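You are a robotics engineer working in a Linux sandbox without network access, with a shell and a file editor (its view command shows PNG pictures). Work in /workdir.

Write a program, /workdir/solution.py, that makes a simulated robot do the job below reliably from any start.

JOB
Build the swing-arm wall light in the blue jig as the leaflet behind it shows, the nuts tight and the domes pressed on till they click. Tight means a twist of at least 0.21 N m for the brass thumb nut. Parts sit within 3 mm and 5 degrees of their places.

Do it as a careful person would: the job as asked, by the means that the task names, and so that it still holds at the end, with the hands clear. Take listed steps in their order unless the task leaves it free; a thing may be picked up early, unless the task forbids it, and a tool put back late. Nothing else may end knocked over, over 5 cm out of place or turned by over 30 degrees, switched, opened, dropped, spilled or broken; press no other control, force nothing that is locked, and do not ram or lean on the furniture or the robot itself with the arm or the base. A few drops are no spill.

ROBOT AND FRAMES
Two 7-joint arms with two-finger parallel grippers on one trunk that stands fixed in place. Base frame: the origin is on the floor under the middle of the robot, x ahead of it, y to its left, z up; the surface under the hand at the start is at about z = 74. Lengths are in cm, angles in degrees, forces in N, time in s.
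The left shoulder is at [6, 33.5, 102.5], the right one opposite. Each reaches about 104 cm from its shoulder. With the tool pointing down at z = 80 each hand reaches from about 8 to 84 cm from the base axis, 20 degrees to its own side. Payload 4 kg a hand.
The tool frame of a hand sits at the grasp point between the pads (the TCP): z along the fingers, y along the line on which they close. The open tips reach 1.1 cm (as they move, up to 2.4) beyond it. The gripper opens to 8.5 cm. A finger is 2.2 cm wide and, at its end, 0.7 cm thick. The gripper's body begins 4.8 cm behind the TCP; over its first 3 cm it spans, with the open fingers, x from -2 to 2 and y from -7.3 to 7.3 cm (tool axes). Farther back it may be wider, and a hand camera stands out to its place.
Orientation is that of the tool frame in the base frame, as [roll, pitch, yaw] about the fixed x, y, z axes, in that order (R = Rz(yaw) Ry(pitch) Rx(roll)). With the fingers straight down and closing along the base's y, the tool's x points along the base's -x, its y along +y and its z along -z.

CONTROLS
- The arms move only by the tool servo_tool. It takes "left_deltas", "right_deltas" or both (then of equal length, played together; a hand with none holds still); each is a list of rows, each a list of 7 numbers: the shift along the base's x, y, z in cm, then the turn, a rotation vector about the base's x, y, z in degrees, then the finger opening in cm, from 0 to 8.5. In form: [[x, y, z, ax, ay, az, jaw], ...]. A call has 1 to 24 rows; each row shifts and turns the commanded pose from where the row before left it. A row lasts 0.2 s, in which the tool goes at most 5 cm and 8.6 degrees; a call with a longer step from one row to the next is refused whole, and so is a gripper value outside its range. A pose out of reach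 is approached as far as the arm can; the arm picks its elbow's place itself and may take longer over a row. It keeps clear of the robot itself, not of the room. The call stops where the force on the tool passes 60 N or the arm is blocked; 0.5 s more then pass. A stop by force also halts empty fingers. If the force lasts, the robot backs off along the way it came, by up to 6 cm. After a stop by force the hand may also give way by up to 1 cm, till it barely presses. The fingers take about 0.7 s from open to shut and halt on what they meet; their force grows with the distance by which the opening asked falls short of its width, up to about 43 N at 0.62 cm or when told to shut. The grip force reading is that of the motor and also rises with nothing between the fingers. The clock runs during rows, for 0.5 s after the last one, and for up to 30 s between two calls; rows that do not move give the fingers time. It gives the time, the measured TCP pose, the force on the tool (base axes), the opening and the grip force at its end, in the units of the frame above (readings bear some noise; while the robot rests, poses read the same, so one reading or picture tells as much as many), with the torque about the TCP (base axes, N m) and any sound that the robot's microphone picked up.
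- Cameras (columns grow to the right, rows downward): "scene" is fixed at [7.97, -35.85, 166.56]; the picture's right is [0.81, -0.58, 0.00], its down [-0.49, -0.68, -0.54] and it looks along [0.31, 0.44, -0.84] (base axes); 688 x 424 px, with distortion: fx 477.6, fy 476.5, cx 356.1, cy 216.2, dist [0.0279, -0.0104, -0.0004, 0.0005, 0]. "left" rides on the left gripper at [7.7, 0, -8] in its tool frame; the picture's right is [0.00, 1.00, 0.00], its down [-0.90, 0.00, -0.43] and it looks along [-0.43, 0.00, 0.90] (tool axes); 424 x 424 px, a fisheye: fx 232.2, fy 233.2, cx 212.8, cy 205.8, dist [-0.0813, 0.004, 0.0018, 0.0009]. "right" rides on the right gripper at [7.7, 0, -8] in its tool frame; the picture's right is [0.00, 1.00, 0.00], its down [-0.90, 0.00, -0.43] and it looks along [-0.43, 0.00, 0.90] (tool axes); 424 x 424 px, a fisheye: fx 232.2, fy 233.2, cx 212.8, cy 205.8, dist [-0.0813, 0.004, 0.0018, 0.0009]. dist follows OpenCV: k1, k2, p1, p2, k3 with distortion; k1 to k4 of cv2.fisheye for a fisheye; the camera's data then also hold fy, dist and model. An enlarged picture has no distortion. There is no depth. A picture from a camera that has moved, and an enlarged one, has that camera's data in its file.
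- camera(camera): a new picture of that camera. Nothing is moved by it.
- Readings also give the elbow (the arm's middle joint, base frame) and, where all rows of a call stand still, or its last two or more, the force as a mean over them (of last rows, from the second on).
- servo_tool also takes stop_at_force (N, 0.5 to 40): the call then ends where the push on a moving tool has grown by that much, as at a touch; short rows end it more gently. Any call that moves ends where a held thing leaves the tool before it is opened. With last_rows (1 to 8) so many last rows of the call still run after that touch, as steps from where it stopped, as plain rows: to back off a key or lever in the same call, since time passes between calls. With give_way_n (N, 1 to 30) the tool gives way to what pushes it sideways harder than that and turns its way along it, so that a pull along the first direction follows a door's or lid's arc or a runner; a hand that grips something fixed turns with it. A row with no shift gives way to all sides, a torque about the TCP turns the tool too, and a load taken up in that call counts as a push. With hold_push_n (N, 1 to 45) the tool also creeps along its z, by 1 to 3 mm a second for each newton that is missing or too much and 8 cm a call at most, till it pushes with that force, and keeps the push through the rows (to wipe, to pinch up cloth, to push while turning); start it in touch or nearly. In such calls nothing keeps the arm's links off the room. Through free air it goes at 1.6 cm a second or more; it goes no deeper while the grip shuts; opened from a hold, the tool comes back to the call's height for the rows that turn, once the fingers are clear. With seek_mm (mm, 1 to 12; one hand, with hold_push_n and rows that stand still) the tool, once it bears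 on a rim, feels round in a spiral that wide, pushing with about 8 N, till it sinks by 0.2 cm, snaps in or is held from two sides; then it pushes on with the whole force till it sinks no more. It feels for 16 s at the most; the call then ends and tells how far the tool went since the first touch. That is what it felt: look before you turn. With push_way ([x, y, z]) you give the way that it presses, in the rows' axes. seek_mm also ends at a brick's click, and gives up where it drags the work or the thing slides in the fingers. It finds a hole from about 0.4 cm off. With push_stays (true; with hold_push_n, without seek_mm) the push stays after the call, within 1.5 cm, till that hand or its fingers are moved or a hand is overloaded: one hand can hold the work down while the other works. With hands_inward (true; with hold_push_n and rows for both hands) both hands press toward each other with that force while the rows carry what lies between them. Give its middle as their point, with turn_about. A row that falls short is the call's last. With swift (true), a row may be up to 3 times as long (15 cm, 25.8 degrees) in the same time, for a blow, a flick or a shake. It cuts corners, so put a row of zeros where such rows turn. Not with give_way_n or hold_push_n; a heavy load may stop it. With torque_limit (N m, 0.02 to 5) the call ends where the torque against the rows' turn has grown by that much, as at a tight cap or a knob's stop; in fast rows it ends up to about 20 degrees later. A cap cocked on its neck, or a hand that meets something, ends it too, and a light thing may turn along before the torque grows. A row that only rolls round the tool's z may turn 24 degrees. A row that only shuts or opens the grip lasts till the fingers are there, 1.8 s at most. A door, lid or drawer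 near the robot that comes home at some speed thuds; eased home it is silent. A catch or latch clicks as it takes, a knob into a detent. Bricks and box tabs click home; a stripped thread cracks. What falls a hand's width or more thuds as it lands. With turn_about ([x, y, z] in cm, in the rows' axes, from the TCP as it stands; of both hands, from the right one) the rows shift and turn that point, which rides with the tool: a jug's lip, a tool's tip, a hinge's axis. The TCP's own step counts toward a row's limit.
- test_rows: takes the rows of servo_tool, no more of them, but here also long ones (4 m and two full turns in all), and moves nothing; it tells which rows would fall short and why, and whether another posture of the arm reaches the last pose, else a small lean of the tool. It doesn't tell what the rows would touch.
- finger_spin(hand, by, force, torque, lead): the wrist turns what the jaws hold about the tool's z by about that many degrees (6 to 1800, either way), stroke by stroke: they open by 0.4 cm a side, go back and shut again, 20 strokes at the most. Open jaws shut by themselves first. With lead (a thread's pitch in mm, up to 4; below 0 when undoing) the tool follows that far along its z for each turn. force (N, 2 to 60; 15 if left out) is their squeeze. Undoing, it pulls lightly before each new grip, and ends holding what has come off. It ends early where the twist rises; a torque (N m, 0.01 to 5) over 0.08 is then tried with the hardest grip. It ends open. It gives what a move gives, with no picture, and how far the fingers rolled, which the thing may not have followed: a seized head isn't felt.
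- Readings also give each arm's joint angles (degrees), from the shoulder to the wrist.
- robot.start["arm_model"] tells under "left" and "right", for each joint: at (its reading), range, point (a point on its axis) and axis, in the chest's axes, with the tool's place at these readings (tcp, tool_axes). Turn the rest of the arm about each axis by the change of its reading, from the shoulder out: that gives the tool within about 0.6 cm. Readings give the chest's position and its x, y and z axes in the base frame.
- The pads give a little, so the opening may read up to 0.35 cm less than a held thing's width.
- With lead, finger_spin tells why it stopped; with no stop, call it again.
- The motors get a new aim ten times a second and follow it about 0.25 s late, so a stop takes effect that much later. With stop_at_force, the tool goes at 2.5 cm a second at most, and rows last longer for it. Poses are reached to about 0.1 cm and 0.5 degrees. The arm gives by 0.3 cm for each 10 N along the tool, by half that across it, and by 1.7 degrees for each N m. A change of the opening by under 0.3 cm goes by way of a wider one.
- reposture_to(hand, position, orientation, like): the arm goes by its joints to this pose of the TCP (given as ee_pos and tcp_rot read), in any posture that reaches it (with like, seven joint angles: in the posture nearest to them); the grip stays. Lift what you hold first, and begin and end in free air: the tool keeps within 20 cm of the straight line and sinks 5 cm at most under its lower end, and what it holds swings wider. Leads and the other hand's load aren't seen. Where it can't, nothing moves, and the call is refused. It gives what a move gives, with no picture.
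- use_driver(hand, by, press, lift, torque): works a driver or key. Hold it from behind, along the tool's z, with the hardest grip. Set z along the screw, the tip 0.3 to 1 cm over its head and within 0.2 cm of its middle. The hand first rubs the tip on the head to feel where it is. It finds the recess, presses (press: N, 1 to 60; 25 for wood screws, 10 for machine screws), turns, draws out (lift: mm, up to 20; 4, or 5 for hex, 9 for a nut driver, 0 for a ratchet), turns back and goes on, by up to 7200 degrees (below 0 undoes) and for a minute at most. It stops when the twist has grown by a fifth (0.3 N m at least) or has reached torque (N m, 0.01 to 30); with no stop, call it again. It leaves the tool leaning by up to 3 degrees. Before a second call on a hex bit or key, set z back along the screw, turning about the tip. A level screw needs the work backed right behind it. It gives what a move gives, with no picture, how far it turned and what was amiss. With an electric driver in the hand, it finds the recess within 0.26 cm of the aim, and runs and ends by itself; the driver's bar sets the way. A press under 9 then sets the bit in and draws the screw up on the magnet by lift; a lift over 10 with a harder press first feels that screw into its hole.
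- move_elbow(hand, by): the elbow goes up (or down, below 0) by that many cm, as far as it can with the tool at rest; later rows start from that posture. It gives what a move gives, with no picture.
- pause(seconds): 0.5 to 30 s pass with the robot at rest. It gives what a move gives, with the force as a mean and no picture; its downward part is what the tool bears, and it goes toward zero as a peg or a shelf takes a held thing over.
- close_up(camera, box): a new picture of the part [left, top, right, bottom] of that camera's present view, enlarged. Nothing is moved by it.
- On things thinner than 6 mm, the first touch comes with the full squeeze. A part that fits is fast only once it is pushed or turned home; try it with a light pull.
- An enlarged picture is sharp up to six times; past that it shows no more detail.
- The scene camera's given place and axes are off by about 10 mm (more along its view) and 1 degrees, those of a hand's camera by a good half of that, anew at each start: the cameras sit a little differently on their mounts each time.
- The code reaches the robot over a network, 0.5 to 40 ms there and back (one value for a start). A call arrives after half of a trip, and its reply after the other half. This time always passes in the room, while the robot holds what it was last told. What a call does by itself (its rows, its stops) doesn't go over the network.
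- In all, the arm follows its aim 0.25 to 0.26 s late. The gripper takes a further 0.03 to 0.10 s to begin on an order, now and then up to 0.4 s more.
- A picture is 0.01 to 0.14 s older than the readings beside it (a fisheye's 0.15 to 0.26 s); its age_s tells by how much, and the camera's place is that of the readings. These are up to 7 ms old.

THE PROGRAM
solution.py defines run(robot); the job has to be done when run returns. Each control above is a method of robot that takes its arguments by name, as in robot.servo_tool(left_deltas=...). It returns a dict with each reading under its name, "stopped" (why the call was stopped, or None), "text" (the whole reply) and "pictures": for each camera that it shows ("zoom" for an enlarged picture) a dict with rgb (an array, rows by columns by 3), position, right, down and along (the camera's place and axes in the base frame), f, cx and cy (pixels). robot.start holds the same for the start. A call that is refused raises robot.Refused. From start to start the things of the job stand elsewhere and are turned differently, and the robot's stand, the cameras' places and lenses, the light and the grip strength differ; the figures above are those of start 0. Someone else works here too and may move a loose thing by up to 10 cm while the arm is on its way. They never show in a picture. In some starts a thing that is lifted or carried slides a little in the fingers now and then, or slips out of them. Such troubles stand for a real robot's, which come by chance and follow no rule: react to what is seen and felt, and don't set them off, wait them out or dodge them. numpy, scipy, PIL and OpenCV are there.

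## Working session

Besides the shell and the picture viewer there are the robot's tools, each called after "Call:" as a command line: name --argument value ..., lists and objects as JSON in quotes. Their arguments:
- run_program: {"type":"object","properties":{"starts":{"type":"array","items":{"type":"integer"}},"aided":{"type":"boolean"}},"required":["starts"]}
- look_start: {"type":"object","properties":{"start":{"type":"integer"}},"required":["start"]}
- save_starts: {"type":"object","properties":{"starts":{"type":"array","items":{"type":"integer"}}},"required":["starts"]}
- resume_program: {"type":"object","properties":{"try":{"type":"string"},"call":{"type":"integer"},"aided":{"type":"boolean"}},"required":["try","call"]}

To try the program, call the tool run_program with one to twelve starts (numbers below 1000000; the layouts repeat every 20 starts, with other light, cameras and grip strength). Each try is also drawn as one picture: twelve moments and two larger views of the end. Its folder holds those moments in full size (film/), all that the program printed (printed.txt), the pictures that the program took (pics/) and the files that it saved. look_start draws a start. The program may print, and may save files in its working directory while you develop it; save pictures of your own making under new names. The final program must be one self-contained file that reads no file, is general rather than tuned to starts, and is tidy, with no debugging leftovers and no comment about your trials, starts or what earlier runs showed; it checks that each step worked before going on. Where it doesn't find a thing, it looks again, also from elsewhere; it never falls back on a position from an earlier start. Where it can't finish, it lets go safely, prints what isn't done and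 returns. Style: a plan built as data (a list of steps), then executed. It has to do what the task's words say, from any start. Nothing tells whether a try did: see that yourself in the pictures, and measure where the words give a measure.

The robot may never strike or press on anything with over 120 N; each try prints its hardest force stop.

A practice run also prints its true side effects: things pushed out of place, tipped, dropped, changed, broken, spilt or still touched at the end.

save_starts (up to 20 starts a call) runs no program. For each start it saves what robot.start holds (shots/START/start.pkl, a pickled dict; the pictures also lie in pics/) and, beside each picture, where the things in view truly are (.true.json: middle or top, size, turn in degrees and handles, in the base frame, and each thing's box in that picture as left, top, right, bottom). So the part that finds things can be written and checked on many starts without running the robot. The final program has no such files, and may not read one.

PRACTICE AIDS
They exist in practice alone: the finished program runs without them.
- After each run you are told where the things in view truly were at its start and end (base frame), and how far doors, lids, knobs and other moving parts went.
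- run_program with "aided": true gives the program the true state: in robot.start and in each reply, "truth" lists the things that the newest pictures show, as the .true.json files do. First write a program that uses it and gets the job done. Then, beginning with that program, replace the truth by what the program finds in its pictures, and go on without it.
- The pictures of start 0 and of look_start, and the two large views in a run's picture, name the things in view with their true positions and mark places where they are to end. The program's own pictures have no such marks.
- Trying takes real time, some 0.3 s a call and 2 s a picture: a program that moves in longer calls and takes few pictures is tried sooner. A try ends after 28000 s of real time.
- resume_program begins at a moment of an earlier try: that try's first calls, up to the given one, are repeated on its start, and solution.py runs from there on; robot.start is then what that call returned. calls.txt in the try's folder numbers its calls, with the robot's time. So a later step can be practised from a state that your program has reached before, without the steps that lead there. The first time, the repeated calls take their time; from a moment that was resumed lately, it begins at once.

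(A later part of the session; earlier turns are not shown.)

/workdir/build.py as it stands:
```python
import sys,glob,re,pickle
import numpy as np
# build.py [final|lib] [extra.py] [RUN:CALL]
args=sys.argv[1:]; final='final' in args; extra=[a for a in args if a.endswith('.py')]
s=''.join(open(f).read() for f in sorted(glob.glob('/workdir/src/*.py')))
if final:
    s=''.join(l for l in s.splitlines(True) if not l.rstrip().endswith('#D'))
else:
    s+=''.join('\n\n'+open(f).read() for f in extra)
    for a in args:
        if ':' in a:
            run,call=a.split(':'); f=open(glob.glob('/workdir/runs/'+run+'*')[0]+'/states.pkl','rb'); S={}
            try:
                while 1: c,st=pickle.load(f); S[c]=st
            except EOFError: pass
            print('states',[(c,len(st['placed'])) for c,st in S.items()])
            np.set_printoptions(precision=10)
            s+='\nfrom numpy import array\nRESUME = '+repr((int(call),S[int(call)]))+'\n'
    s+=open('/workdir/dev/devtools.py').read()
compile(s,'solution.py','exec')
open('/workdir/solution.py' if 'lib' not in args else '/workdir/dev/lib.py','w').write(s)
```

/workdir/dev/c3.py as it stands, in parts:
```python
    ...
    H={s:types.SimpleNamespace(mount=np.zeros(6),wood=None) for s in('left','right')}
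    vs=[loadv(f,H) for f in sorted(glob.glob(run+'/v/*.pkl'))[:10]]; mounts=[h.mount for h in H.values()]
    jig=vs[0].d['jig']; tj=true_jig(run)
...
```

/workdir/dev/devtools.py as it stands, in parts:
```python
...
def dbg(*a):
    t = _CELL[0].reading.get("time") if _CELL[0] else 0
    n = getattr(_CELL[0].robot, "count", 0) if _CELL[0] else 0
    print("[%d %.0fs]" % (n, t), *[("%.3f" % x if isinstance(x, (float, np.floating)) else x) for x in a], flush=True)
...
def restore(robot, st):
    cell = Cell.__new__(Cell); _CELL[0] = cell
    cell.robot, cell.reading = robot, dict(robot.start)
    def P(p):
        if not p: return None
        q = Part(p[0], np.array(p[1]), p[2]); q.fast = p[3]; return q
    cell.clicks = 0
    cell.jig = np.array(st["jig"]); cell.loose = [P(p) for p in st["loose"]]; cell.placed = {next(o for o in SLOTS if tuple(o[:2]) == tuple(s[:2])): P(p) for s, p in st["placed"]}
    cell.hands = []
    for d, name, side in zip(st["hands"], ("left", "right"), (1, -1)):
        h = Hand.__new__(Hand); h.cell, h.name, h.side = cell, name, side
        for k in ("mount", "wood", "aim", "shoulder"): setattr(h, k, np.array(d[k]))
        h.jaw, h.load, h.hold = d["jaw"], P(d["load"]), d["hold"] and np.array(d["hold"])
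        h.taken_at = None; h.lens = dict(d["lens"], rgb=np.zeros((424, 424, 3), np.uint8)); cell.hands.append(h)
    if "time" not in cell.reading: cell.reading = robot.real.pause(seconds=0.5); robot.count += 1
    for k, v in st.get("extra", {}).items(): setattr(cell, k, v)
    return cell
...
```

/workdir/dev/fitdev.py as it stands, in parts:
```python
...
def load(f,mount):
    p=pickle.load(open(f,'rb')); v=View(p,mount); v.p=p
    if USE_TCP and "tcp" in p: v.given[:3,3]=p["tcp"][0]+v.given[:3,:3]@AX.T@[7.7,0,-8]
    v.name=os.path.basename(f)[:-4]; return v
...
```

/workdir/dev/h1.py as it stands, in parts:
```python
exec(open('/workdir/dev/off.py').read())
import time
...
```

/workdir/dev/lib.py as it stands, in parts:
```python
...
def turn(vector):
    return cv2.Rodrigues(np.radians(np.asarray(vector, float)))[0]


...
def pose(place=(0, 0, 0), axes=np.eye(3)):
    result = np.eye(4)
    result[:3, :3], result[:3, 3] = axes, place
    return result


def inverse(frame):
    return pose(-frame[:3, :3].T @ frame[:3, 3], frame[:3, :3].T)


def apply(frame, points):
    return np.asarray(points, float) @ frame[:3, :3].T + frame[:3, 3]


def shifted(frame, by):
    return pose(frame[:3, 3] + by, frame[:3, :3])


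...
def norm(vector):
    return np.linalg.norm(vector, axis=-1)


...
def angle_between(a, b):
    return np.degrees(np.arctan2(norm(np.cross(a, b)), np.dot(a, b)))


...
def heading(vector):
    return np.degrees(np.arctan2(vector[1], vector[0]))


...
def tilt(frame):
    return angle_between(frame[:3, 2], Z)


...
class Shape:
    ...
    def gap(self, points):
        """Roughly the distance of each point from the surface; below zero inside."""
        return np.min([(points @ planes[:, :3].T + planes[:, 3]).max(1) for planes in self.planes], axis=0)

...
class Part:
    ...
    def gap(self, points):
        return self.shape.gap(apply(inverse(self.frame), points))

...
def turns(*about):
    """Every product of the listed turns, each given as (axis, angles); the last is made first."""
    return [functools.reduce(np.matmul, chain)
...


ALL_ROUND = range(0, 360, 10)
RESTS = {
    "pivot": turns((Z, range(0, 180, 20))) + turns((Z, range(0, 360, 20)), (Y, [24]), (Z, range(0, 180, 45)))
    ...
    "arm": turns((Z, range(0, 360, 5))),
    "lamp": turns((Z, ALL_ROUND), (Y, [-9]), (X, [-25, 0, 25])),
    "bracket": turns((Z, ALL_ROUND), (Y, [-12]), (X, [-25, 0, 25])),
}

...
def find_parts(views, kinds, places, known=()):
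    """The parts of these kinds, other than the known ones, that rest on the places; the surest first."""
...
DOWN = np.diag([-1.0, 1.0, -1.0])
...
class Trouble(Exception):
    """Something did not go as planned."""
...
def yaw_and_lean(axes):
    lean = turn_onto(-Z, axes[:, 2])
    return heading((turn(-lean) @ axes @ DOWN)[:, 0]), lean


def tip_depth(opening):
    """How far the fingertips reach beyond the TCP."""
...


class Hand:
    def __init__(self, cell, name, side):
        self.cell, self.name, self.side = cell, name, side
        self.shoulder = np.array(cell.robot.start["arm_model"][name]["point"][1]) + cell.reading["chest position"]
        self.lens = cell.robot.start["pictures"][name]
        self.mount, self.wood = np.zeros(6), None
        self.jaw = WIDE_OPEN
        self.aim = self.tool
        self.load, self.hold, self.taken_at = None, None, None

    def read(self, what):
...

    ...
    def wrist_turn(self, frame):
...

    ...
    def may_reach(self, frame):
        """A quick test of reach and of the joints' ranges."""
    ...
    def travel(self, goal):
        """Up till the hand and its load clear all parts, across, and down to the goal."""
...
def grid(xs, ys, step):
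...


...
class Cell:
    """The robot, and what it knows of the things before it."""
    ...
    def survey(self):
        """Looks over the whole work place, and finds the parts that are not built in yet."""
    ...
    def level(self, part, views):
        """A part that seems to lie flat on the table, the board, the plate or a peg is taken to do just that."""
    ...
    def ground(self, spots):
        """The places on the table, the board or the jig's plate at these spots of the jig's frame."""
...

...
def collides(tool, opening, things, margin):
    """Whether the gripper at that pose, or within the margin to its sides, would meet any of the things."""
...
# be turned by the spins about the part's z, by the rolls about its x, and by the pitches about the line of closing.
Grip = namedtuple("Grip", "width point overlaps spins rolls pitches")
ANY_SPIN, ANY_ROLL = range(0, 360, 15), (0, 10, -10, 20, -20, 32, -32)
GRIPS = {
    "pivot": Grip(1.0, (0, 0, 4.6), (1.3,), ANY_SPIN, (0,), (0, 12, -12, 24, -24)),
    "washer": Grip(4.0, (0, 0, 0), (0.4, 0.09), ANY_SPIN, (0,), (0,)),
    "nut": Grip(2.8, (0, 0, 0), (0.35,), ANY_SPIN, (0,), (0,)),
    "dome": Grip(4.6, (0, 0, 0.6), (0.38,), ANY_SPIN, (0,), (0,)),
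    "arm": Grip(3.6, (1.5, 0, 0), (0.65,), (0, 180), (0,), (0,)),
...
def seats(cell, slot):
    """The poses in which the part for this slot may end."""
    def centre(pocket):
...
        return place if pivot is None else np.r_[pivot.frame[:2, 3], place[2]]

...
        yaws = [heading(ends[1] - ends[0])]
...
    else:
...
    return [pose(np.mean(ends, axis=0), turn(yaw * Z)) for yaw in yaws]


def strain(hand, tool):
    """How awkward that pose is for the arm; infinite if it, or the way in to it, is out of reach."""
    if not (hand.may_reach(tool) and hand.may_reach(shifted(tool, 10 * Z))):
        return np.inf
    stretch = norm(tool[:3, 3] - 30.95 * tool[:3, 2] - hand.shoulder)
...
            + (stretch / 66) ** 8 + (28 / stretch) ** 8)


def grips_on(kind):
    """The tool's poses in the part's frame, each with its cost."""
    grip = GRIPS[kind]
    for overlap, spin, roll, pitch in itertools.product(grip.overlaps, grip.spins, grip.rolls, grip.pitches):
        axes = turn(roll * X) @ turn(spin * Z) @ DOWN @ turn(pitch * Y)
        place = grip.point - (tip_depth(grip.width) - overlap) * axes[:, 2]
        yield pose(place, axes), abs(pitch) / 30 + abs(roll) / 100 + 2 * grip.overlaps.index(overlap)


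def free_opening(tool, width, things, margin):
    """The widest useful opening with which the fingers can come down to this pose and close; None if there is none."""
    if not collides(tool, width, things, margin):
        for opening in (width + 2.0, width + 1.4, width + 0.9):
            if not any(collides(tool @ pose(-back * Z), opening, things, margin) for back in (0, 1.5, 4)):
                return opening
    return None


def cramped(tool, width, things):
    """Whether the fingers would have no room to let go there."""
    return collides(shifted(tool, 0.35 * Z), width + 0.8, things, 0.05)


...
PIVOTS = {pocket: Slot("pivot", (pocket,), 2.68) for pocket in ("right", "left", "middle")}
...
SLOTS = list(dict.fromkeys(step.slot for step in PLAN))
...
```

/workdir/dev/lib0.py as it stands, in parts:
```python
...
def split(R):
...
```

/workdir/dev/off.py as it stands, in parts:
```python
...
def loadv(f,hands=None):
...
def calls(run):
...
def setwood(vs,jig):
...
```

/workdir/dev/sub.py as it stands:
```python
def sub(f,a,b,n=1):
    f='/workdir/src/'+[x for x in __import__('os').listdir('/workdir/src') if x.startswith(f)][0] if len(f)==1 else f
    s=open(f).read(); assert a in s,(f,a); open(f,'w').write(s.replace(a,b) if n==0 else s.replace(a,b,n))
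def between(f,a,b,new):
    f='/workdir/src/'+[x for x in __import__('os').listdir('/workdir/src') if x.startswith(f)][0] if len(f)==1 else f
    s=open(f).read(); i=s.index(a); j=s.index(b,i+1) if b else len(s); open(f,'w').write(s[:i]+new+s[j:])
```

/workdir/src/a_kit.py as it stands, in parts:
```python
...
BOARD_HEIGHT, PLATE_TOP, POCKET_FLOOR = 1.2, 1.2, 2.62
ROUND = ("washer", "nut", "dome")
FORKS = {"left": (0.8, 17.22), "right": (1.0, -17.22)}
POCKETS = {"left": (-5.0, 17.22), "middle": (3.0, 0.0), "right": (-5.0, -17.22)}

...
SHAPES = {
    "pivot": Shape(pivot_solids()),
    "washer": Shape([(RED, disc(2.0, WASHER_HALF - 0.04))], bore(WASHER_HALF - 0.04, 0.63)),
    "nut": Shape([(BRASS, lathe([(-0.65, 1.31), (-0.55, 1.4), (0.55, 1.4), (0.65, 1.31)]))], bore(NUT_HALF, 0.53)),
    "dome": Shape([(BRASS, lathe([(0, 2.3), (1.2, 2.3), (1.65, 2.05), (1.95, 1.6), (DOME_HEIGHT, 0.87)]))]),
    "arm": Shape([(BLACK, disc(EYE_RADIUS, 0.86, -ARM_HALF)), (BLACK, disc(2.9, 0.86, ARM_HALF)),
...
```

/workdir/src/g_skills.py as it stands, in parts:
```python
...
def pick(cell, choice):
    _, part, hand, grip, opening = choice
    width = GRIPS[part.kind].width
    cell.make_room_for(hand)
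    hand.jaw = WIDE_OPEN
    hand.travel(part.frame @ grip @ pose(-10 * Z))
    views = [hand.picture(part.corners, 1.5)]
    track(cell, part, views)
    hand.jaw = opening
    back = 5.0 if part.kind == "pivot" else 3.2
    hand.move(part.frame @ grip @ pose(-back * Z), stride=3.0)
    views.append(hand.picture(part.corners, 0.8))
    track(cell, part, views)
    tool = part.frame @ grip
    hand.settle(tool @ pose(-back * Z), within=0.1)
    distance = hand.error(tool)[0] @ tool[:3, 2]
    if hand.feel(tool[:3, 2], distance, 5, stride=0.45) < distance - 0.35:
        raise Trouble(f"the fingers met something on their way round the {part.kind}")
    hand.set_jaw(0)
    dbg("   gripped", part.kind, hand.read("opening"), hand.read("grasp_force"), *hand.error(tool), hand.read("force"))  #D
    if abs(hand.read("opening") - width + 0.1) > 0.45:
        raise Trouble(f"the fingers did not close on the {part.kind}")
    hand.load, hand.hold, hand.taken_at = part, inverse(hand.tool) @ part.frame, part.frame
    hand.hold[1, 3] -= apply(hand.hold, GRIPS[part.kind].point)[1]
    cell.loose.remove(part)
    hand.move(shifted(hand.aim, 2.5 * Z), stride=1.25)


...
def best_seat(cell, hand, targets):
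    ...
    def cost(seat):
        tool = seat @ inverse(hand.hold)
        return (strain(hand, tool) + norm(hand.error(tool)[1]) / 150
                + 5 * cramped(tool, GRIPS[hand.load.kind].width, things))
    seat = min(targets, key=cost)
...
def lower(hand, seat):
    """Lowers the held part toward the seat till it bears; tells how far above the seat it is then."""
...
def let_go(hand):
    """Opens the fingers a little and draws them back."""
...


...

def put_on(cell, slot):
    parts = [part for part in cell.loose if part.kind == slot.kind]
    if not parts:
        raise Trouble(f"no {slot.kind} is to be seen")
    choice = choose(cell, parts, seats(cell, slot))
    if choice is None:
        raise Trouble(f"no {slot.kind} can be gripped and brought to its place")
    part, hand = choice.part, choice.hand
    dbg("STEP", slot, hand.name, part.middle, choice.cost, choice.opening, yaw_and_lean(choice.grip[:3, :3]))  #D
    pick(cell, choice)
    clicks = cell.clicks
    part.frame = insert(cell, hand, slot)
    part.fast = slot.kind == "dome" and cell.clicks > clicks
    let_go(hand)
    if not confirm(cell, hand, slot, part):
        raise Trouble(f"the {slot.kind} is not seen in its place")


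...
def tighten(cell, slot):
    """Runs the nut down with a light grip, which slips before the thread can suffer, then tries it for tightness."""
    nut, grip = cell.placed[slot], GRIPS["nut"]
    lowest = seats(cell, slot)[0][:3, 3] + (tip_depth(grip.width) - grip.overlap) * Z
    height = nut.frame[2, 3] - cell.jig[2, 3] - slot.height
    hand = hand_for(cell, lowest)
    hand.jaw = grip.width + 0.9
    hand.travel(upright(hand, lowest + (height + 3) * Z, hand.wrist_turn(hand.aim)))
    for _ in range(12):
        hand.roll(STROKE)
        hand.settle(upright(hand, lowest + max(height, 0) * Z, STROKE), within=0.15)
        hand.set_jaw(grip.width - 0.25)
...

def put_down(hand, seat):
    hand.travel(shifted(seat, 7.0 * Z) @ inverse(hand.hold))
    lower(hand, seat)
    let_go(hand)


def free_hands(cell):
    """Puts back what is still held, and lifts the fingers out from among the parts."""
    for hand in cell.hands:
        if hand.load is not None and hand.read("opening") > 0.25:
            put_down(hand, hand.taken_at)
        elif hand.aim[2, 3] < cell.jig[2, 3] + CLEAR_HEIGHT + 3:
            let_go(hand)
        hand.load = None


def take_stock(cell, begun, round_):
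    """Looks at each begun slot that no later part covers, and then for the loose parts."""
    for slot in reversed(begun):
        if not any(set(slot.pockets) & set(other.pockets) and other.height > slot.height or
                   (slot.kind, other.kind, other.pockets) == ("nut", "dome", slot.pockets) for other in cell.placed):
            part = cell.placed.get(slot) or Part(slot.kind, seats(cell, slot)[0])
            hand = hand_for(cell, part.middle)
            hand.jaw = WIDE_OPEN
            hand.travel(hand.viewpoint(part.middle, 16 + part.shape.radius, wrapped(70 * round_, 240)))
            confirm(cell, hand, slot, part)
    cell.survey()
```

```bash
cd /workdir; python3 dev/g1.py runs/015_start{0,1,2,3} runs/007_start4 > /tmp/a.txt 2>&1 & python3 dev/g1.py runs/007_start7 runs/008_start{5,9,10,16} > /tmp/b.txt 2>&1; wait; cat /tmp/a.txt /tmp/b.txt
```

```text
85
runs/015_start0 24.062998294830322
extra [('nut', 0.51), ('nut', 0.49), ('pivot', 0.45), ('nut', 0.45), ('nut', 0.44), ('nut', 0.43)]
Slot(kind='lamp', pockets=('right',), height=4.18) NONE
bracket ('left',) left [57.61 49.4  76.41] tilt 18 cost 6.1 open 3.2 wrist -137 lean 18 -> 8 0 0.1s
128
runs/015_start1 18.47199034690857
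extra [('nut', 0.51), ('nut', 0.49), ('nut', 0.47)]
Slot(kind='lamp', pockets=('right',), height=4.18) NONE
bracket ('left',) left [46.87 42.93 76.65] tilt 17 cost 4.3 open 3.2 wrist -73 lean 17 -> 17 0 0.0s
159
runs/015_start2 19.91558027267456
extra [('nut', 0.54), ('nut', 0.48), ('nut', 0.45), ('nut', 0.42)]
lamp ('right',) right [ 33.99 -38.2   77.15] tilt 7 cost 4.9 open 4.8 wrist 6 lean 10 -> -20 13 0.1s
bracket ('left',) left [37.27 38.7  76.51] tilt 4 cost 4.4 open 3.2 wrist 25 lean 4 -> 23 0 0.0s
97
runs/015_start3 17.427547216415405
extra [('nut', 0.54), ('nut', 0.47), ('nut', 0.47)]
pivot ('middle',) left [48.39 34.12 78.32] tilt 0 cost 8.8 open 3.0 wrist -32 lean 12 -> -176 12 0.1s
lamp ('right',) right [ 57.95 -51.05  76.41] tilt 13 cost 5.7 open 4.8 wrist 91 lean 13 -> -11 0 0.0s
bracket ('left',) left [58.21 33.19 77.19] tilt 11 cost 6.5 open 3.2 wrist -18 lean 11 -> -158 0 0.0s
Slot(kind='dome', pockets=('left',), height=7.49) NONE
Slot(kind='dome', pockets=('middle',), height=7.49) NONE
16
runs/007_start4 12.902794122695923
extra [('nut', 0.41), ('nut', 0.41)]
pivot ('middle',) right [21.74 25.62 77.95] tilt 24 cost 7.9 open 3.0 wrist 89 lean 13 -> -112 12 0.1s
Slot(kind='lamp', pockets=('right',), height=4.18) NONE
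bracket ('left',) left [39.23 37.93 76.72] tilt 16 cost 8.2 open 2.1 wrist -90 lean 23 -> 21 21 0.2s
Slot(kind='arm', pockets=('right', 'middle'), height=6.38) NONE
Slot(kind='nut', pockets=('middle',), height=7.93) NONE
Slot(kind='dome', pockets=('middle',), height=7.49) NONE
3.881848096847534
extra [('nut', 0.63), ('nut', 0.49), ('nut', 0.47), ('nut', 0.42)]
pivot ('middle',) right [31.42 34.95 77.61] tilt 20 cost 8.9 open 3.0 wrist 36 lean 21 -> -174 12 0.1s
lamp ('right',) right [ 56.81 -29.79  77.21] tilt 5 cost 4.4 open 4.8 wrist -72 lean 5 -> -27 0 0.0s
bracket ('left',) left [48.32 47.2  77.35] tilt 9 cost 6.1 open 2.1 wrist -18 lean 13 -> 6 21 0.1s
10
runs/007_start7 11.138656616210938
extra []
pivot ('right',) right [43.39 17.36 79.22] tilt 22 cost 7.3 open 3.0 wrist 51 lean 13 -> 155 12 0.9s
Traceback (most recent call last):
  File "/workdir/dev/g1.py", line 11, in <module>
    t=_time.time(); c=choose(cell,[p for p in cell.loose if p.kind==step.kind],seats(cell,step))
                      ~~~~~~^^^^^^^^^^^^^^^^^^^^^^^^^^^^^^^^^^^^^^^^^^^^^^^^^^^^^^^^^^^^^^^^^^^^
  File "<string>", line 1030, in choose
IndexError: list index out of range
```

```bash
cd /workdir; cat > src/f_grips.py <<'E'


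# ---------------------------------------------------------------- choosing a part, a hand and a grip

# The fingers close on `width` at `point` of the part, and their tips go past it by one of the overlaps. The tool may
# be turned by the spins about the part's z, by the rolls about its x, and by the pitches about the line of closing.
Site = namedtuple("Site", "width point overlaps spins rolls pitches")
ANY_SPIN, ANY_ROLL = range(0, 360, 15), (0, 10, -10, 20, -20, 32, -32)
SITES = {
    "pivot": Site(1.0, (0, 0, 4.6), (1.3,), ANY_SPIN, (0,), (0, 12, -12, 24, -24)),
    "washer": Site(4.0, (0, 0, 0), (0.4, 0.09), ANY_SPIN, (0,), (0,)),
    "nut": Site(2.8, (0, 0, 0), (0.35,), ANY_SPIN, (0,), (0,)),
    "dome": Site(4.6, (0, 0, 0.6), (0.38,), ANY_SPIN, (0,), (0,)),
    "arm": Site(3.6, (1.5, 0, 0), (0.65,), (0, 180), (0,), (0,)),
    "lamp": Site(2.78, (4.15, 0, 0), (0.8, 0.4), (0, 180), ANY_ROLL, (0, 8, -8)),
    "bracket": Site(1.18, (3.85, 0, 0), (0.7, 0.35), (0, 180), ANY_ROLL, (0, 8, -8)),
}
# These will do to move a part to a free spot, but not to build it in.
EYE_SITE = Site(4.6, (0, 0, 0), (0.6,), (0, 30, -30, 180, 150, 210), (0,), (0, 10, -10))
ROUGH_SITES = {
    "arm": [SITES["arm"]._replace(point=(x, 0, 0)) for x in (-1.0, 4.0, -3.5)],
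    "lamp": [*(SITES["lamp"]._replace(point=(x, 0, 0)) for x in (5.3, 6.4)), EYE_SITE],
    "bracket": [*(SITES["bracket"]._replace(point=(x, 0, 0)) for x in (5.0, 6.0)), EYE_SITE],
}
Choice = namedtuple("Choice", "cost part hand site grip opening")


def seats(cell, slot):
    """The poses in which the part for this slot may end."""
    def centre(pocket):
        pivot = cell.placed.get(PIVOTS[pocket])
        place = apply(cell.jig, (*POCKETS[pocket], slot.height))
        return place if pivot is None or slot.kind == "pivot" else np.r_[pivot.frame[:2, 3], place[2]]

    ends = [centre(pocket) for pocket in slot.pockets]
    if slot.kind == "arm":
        yaws = [heading(ends[1] - ends[0])]
    elif slot.kind in ("lamp", "bracket"):
        yaws = [heading(apply(cell.jig, (*FORKS[slot.pockets[0]], 0)) - ends[0])]
    else:
        yaws = heading(cell.jig[:3, 0]) + np.arange(0, 360, 180 if slot.kind == "pivot" else 15)
    return [pose(np.mean(ends, axis=0), turn(yaw * Z)) for yaw in yaws]


def strain(hand, tool):
    """How awkward that pose is for the arm; infinite if it, or the way in to it, is out of reach."""
    if not (hand.may_reach(tool) and hand.may_reach(shifted(tool, 10 * Z))):
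        return np.inf
    stretch = norm(tool[:3, 3] - 30.95 * tool[:3, 2] - hand.shoulder)
    return ((hand.wrist_turn(tool) / 135) ** 4 + (angle_between(tool[:3, 2], -Z) / 30) ** 2
            + (stretch / 66) ** 8 + (28 / stretch) ** 8)


def grips_at(site):
    """The tool's poses in the part's frame, each with its cost."""
    for overlap, roll, pitch, spin in itertools.product(site.overlaps, site.rolls, site.pitches, site.spins):
        axes = turn(roll * X) @ turn(spin * Z) @ DOWN @ turn(pitch * Y)
        place = site.point - (tip_depth(site.width) - overlap) * axes[:, 2]
        yield pose(place, axes), abs(pitch) / 30 + abs(roll) / 100 + 2 * site.overlaps.index(overlap)


def free_opening(tool, width, things, margin):
    """The widest useful opening with which the fingers can come down to this pose and close; None if there is none."""
    if not collides(tool, width, things, margin):
        for opening in (width + 2.0, width + 1.4, width + 0.9):
            if not any(collides(tool @ pose(-back * Z), opening, things, margin) for back in (0, 1.5, 4)):
                return opening
    return None


def cramped(tool, width, things):
    """Whether the fingers would have no room to let go there."""
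    return collides(shifted(tool, 0.35 * Z), width + 0.8, things, 0.05)


def ways_to_grip(cell, parts, site):
    """All choices within the arms' reach."""
    return [Choice(total, part, hand, site, grip, None)
            for grip, cost in grips_at(site) for hand in cell.hands for part in parts
            if np.isfinite(total := cost + strain(hand, part.frame @ grip) + 4 * max(0.7 - part.quality, 0))]


def choose(cell, options, targets):
    """The best of the options for bringing a part to one of the targets; None if none will do."""
    best = None
    options = [option._replace(cost=option.cost + norm(option.part.middle - targets[0][:3, 3]) / 6)
               for option in options]
    for option in sorted(options, key=lambda option: option.cost):
        limit, width, things = np.inf if best is None else best.cost, option.site.width, cell.things(option.part)
        if option.cost >= limit:
            break
        ends = sorted(((option.cost + strain(option.hand, target @ option.grip), target) for target in targets),
                      key=lambda end: end[0])
        if ends[0][0] >= limit:
            continue
        for margin, extra in ((0.4, 0.0), (0.1, 1.5)):
            opening = free_opening(option.part.frame @ option.grip, width, things, margin)
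            if opening:
                extra += width + 2.0 - opening
                best = next((option._replace(cost=cost + extra, opening=opening) for cost, target in ends
                             if cost + extra < limit and not cramped(target @ option.grip, width, things)), best)
                break
    return best


def free_rests(cell, part, goal):
    """Poses in which the part would rest by itself on the board or the jig's plate, those on its way first."""
    spots, frames = grid((-20, 7), (-37, 38), 2.0), []
    for yaw in (0,) if part.kind in ROUND else range(0, 360, 30):
        axes = turn(yaw * Z) @ turn(SLOPES.get(part.kind, 0) * Y)
        corners = (part.shape.corners - part.shape.middle) @ axes.T
        outline = corners[ConvexHull(corners[:, :2]).vertices[::3]] * [1, 1, 0]
        offsets = np.vstack([outline * share for share in (1.1, 0.7, 0.35)])
        places = cell.ground((spots[:, None] + offsets).reshape(-1, 3))
        gaps = np.min([shape.gap(apply(inverse(frame), places + height * Z))
                       for shape, frame in cell.things(part) for height in (1.3, 3.5, 5.5)], axis=0)
        places, gaps = places.reshape(len(spots), -1, 3), gaps.reshape(len(spots), -1)
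        free = (gaps.min(1) > 1.2) & (np.ptp(places[..., 2], axis=1) < 0.01)
        frames += [pose(place - corners[:, 2].min() * Z, cell.jig[:3, :3] @ axes) @ pose(-part.shape.middle)
                   for place in cell.ground(spots[free])]
    return sorted(frames, key=lambda frame: norm(frame[:3, 3] - goal) + 0.5 * norm(frame[:3, 3] - part.middle))
E
python3 - <<'E'
exec(open('/workdir/dev/sub.py').read())
sub('a','ROUND = ("washer", "nut", "dome")\n','ROUND = ("washer", "nut", "dome")\nSLOPES = {"lamp": -9, "bracket": -12}\n') if 0 else None
sub('/workdir/src/a_kit.py','ROUND = ("washer", "nut", "dome")\n','ROUND = ("washer", "nut", "dome")\nSLOPES = {"lamp": -9, "bracket": -12}\n')
sub('c','''    "lamp": turns((Z, ALL_ROUND), (Y, [-9]), (X, [-25, 0, 25])),
    "bracket": turns((Z, ALL_ROUND), (Y, [-12]), (X, [-25, 0, 25])),
''','''    **{kind: turns((Z, range(0, 360, 10)), (Y, [slope]), (X, [-25, 0, 25])) for kind, slope in SLOPES.items()},
''')
sub('c','ALL_ROUND = range(0, 360, 10)\n','')
sub('d','self.load, self.hold, self.taken_at = None, None, None','self.load = self.site = self.hold = self.taken_at = None')
sub('g','''    _, part, hand, grip, opening = choice
    width = GRIPS[part.kind].width
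''','''    _, part, hand, site, grip, opening = choice
    dbg("PICK", part.kind, hand.name, part.middle, choice.cost, opening, site.point, *yaw_and_lean(grip[:3, :3]))  #D
''')
sub('g','abs(hand.read("opening") - width + 0.1)','abs(hand.read("opening") - site.width + 0.1)')
sub('g','''    hand.load, hand.hold, hand.taken_at = part, inverse(hand.tool) @ part.frame, part.frame
    hand.hold[1, 3] -= apply(hand.hold, GRIPS[part.kind].point)[1]''','''    hand.load, hand.site, hand.hold, hand.taken_at = part, site, inverse(hand.tool) @ part.frame, part.frame
    hand.hold[1, 3] -= apply(hand.hold, site.point)[1]''')
sub('g','GRIPS[part.kind].point','hand.site.point')
sub('g','GRIPS[hand.load.kind].width','hand.site.width')
sub('g','GRIPS["nut"]','SITES["nut"]')
sub('g','grip.overlap)','grip.overlaps[0])')
between('g','def put_on','    clicks = cell.clicks','''def put_down(hand, seat):
    hand.travel(shifted(seat, 7.0 * Z) @ inverse(hand.hold))
    lower(hand, seat)
    let_go(hand)


def make_handy(cell, parts, targets):
    """Moves one of the parts to a free spot from which it can be brought to a target."""
    kind = parts[0].kind
    for part, site in itertools.product(parts, [SITES[kind], *ROUGH_SITES.get(kind, [])]):
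        options = [option for option in ways_to_grip(cell, [part], site)
                   if free_opening(part.frame @ option.grip, site.width, cell.things(part), 0.1)]
        for rest in free_rests(cell, part, targets[0][:3, 3])[:150] if options else []:
            first = choose(cell, options, [rest])
            if first and choose(cell, ways_to_grip(cell, [Part(kind, rest)], SITES[kind]), targets):
                dbg("RELAY to", rest[:3, 3], heading(rest[:3, 0]))  #D
                pick(cell, first)
                put_down(first.hand, rest)
                return cell.survey()
    raise Trouble(f"no {kind} can be gripped and brought to its place")


def put_on(cell, slot):
    for _ in range(3):
        parts = [part for part in cell.loose if part.kind == slot.kind]
        if not parts:
            raise Trouble(f"no {slot.kind} is to be seen")
        choice = choose(cell, ways_to_grip(cell, parts, SITES[slot.kind]), seats(cell, slot))
        if choice:
            break
        make_handy(cell, parts, seats(cell, slot))
    else:
        raise Trouble(f"the {slot.kind} does not come to lie so that it can be gripped")
    part, hand = choice.part, choice.hand
    dbg("STEP", *slot)  #D
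    pick(cell, choice)
''')
between('g','def put_down(hand, seat):\n    hand.travel(shifted(seat, 7.0 * Z) @ inverse(hand.hold))\n    lower(hand, seat)\n    let_go(hand)\n\n\ndef free_hands','def free_hands','') if 0 else None
s=open('/workdir/src/g_skills.py').read()
a='''def put_down(hand, seat):
    hand.travel(shifted(seat, 7.0 * Z) @ inverse(hand.hold))
    lower(hand, seat)
    let_go(hand)


def free_hands'''
assert a in s
open('/workdir/src/g_skills.py','w').write(s.replace(a,'def free_hands'))
sub('/workdir/dev/devtools.py','h.taken_at = None;','h.taken_at = h.site = None;')
E
cat > dev/g1.py <<'E'
exec(open('/workdir/dev/off.py').read())
def pick(cell,c): print('   relay',c.hand.name,c.site.point,c.opening,'wrist %.0f'%c.hand.wrist_turn(c.part.frame@c.grip)); c.hand.load=c.part
def put_down(hand,rest): hand.load.frame=rest
for run_ in sys.argv[1:]:
    cache='/tmp/sv_'+run_.split('/')[-1]
    cell=Cell(types.SimpleNamespace(start=calls(run_)[0])); cell.survey=lambda:None
    if not os.path.exists(cache):
        vs=[loadv(f) for f in sorted(glob.glob(run_+'/v/*.pkl'))[10:18]]
        cell.jig=vs[0].d['jig']; setwood(vs,cell.jig)
        found=find_parts(vs,SHAPES,cell.ground(grid((-30, 14), (-56, 56), 0.5)))
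        for kind in SHAPES: cell.loose += [p for p in found if p.kind == kind][:sum(s.kind==kind for s in SLOTS)]
        for p in cell.loose: cell.level(p,vs)
        pickle.dump((cell.jig,[(p.kind,p.frame,p.quality) for p in cell.loose]),open(cache,'wb'))
    cell.jig,L=pickle.load(open(cache,'rb')); cell.loose=[Part(*p) for p in L]; print(run_)
    for step in SLOTS:
        t=_time.time(); parts=[p for p in cell.loose if p.kind==step.kind]
        c=choose(cell,ways_to_grip(cell,parts,SITES[step.kind]),seats(cell,step))
        if c is None:
            try: make_handy(cell,parts,seats(cell,step))
            except Trouble: print(step,'NONE %.1fs'%(_time.time()-t)); continue
            c=choose(cell,ways_to_grip(cell,parts,SITES[step.kind]),seats(cell,step))
        tool=c.part.frame@c.grip; t2=seats(cell,step)[0]@c.grip
        if step.kind in('lamp','bracket') or c.cost>7 or _time.time()-t>1: print('  ',step.kind,step.pockets,c.hand.name,c.part.middle,'tilt %.0f cost %.1f open %.1f'%(tilt(c.part.frame),c.cost,c.opening),'wrist %.0f lean %.0f -> %.0f %.0f'%(c.hand.wrist_turn(tool),angle_between(tool[:3,2],-Z),c.hand.wrist_turn(t2),angle_between(t2[:3,2],-Z)),'%.1fs'%(_time.time()-t))
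        cell.loose.remove(c.part); c.part.frame=seats(cell,step)[0]; cell.placed[step]=c.part
E
python3 build.py lib; python3 dev/g1.py runs/015_start{0,1,2,3} runs/007_start4 > /tmp/a.txt 2>&1 & python3 dev/g1.py runs/008_start{5,9,10,16} > /tmp/b.txt 2>&1; wait; cat /tmp/a.txt /tmp/b.txt
```

```text
runs/015_start0
[0 0s] RELAY to [60.63  0.11 77.62] 150.013
   relay right (5.3, 0, 0) 4.779999999999999 wrist 47
   lamp ('right',) right [56.49  2.49 78.38] tilt 9 cost 3.7 open 4.8 wrist 115 lean 9 -> -27 0 9.9s
   bracket ('left',) left [57.61 49.4  76.41] tilt 18 cost 6.1 open 3.2 wrist -137 lean 18 -> 8 0 0.1s
runs/015_start1
   lamp ('right',) right [ 43.65 -33.97  76.67] tilt 7 cost 7.2 open 4.8 wrist -135 lean 9 -> -28 8 0.1s
   bracket ('left',) left [46.87 42.93 76.65] tilt 17 cost 4.3 open 3.2 wrist -73 lean 17 -> 17 0 0.0s
runs/015_start2
   lamp ('right',) right [ 33.99 -38.2   77.15] tilt 7 cost 4.9 open 4.8 wrist 6 lean 10 -> -20 13 0.0s
   bracket ('left',) left [37.27 38.7  76.51] tilt 4 cost 4.4 open 3.2 wrist 25 lean 4 -> 23 0 0.1s
runs/015_start3
   pivot ('middle',) left [48.38 34.13 78.32] tilt 0 cost 8.8 open 3.0 wrist -32 lean 12 -> -176 12 0.1s
   lamp ('right',) right [ 57.95 -51.05  76.41] tilt 13 cost 5.7 open 4.8 wrist 91 lean 13 -> -11 0 0.0s
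   bracket ('left',) left [58.21 33.19 77.19] tilt 11 cost 6.5 open 3.2 wrist -18 lean 11 -> -158 0 0.0s
runs/007_start4
   pivot ('middle',) right [21.74 25.62 77.95] tilt 24 cost 7.9 open 3.0 wrist 89 lean 13 -> -112 12 0.0s
   lamp ('right',) right [ 43.53 -39.85  76.31] tilt 10 cost 6.1 open 4.8 wrist 67 lean 10 -> -21 0 0.1s
   bracket ('left',) left [39.23 37.93 76.72] tilt 16 cost 7.3 open 3.2 wrist -88 lean 27 -> 23 13 0.2s
Slot(kind='arm', pockets=('right', 'middle'), height=6.38) NONE 0.0s
Slot(kind='nut', pockets=('middle',), height=7.93) NONE 0.2s
Slot(kind='dome', pockets=('middle',), height=7.49) NONE 0.4s
runs/008_start5
   pivot ('middle',) right [31.42 34.95 77.61] tilt 20 cost 8.9 open 3.0 wrist 36 lean 21 -> -174 12 0.1s
   lamp ('right',) right [ 56.81 -29.79  77.21] tilt 5 cost 4.4 open 4.8 wrist -72 lean 5 -> -27 0 0.1s
   bracket ('left',) left [48.32 47.2  77.35] tilt 9 cost 6.1 open 2.1 wrist -18 lean 13 -> 6 21 0.1s
runs/008_start9
   lamp ('right',) right [ 43.52 -48.73  76.53] tilt 13 cost 6.7 open 4.8 wrist 160 lean 13 -> -14 0 0.0s
   bracket ('left',) left [39.12 36.66 76.48] tilt 5 cost 4.7 open 3.2 wrist 88 lean 5 -> 29 0 0.0s
runs/008_start10
   pivot ('middle',) right [31.64 37.28 77.81] tilt 24 cost 9.6 open 3.0 wrist 34 lean 24 -> -144 12 0.0s
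   lamp ('right',) right [ 52.19 -33.14  76.41] tilt 14 cost 5.8 open 4.8 wrist 129 lean 14 -> -28 0 0.0s
   bracket ('left',) left [62.11 48.55 76.47] tilt 23 cost 6.9 open 3.2 wrist -147 lean 19 -> 8 8 0.1s
runs/008_start16
   pivot ('middle',) left [36.41 34.19 77.64] tilt 22 cost 9.5 open 3.0 wrist 33 lean 14 -> -127 24 0.1s
   lamp ('right',) right [ 66.96 -29.32  76.65] tilt 14 cost 5.3 open 4.8 wrist 63 lean 11 -> -25 10 0.1s
   bracket ('left',) left [63.2  47.42 76.6 ] tilt 15 cost 5.5 open 3.2 wrist -122 lean 15 -> 7 0 0.1s
Slot(kind='nut', pockets=('middle',), height=7.93) NONE 0.2s
```

```bash
cd /workdir; ls; ls src dev runs; wc -l src/*; cat build.py
```

```text
build.py
dev
mont.py
pics
runs
sheet.py
shots
solution.py
src
start0
tr.py
view
dev:
c1.py
c2.py
c3.py
c4.py
cal1.py
d1.py
devtools.py
f1.py
fitdev.py
g1.py
h1.py
lib.py
lib0.py
off.py
s1.py
s2.py
s3.py
s4.py
s5.py
sub.py
t1.py
t2.py
t3.py
t4.py
vf.py
x_p1.py
x_p2.py
x_p3.py
x_p4.py
x_survey.py
x_w.py

runs:
002_start1
003_start0
004_start0
005_start12
006_start17
007_start4
007_start7
008_start0
008_start10
008_start12
008_start16
008_start3
008_start5
008_start7
008_start9
009_start0
010_start0
011_start0
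012_start0
012_start3
013_start0
014_start0
015_start0
015_start1
015_start2
015_start3
016_start0

src:
a_geometry.py
a_kit.py
b_pictures.py
c_finder.py
d_hand.py
e_cell.py
f_grips.py
g_skills.py
h_plan.py
  144 src/a_geometry.py
   85 src/a_kit.py
  159 src/b_pictures.py
  182 src/c_finder.py
  193 src/d_hand.py
  192 src/e_cell.py
  121 src/f_grips.py
  318 src/g_skills.py
   64 src/h_plan.py
 1458 total
import sys,glob,re,pickle
import numpy as np
# build.py [final|lib] [extra.py] [RUN:CALL]
args=sys.argv[1:]; final='final' in args; extra=[a for a in args if a.endswith('.py')]
s=''.join(open(f).read() for f in sorted(glob.glob('/workdir/src/*.py')))
if final:
    s=''.join(l for l in s.splitlines(True) if not l.rstrip().endswith('#D'))
else:
    s+=''.join('\n\n'+open(f).read() for f in extra)
    for a in args:
        if ':' in a:
            run,call=a.split(':'); f=open(glob.glob('/workdir/runs/'+run+'*')[0]+'/states.pkl','rb'); S={}
            try:
                while 1: c,st=pickle.load(f); S[c]=st
            except EOFError: pass
            print('states',[(c,len(st['placed'])) for c,st in S.items()])
            np.set_printoptions(precision=10)
            s+='\nfrom numpy import array\nRESUME = '+repr((int(call),S[int(call)]))+'\n'
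    s+=open('/workdir/dev/devtools.py').read()
compile(s,'solution.py','exec')
open('/workdir/solution.py' if 'lib' not in args else '/workdir/dev/lib.py','w').write(s)
```

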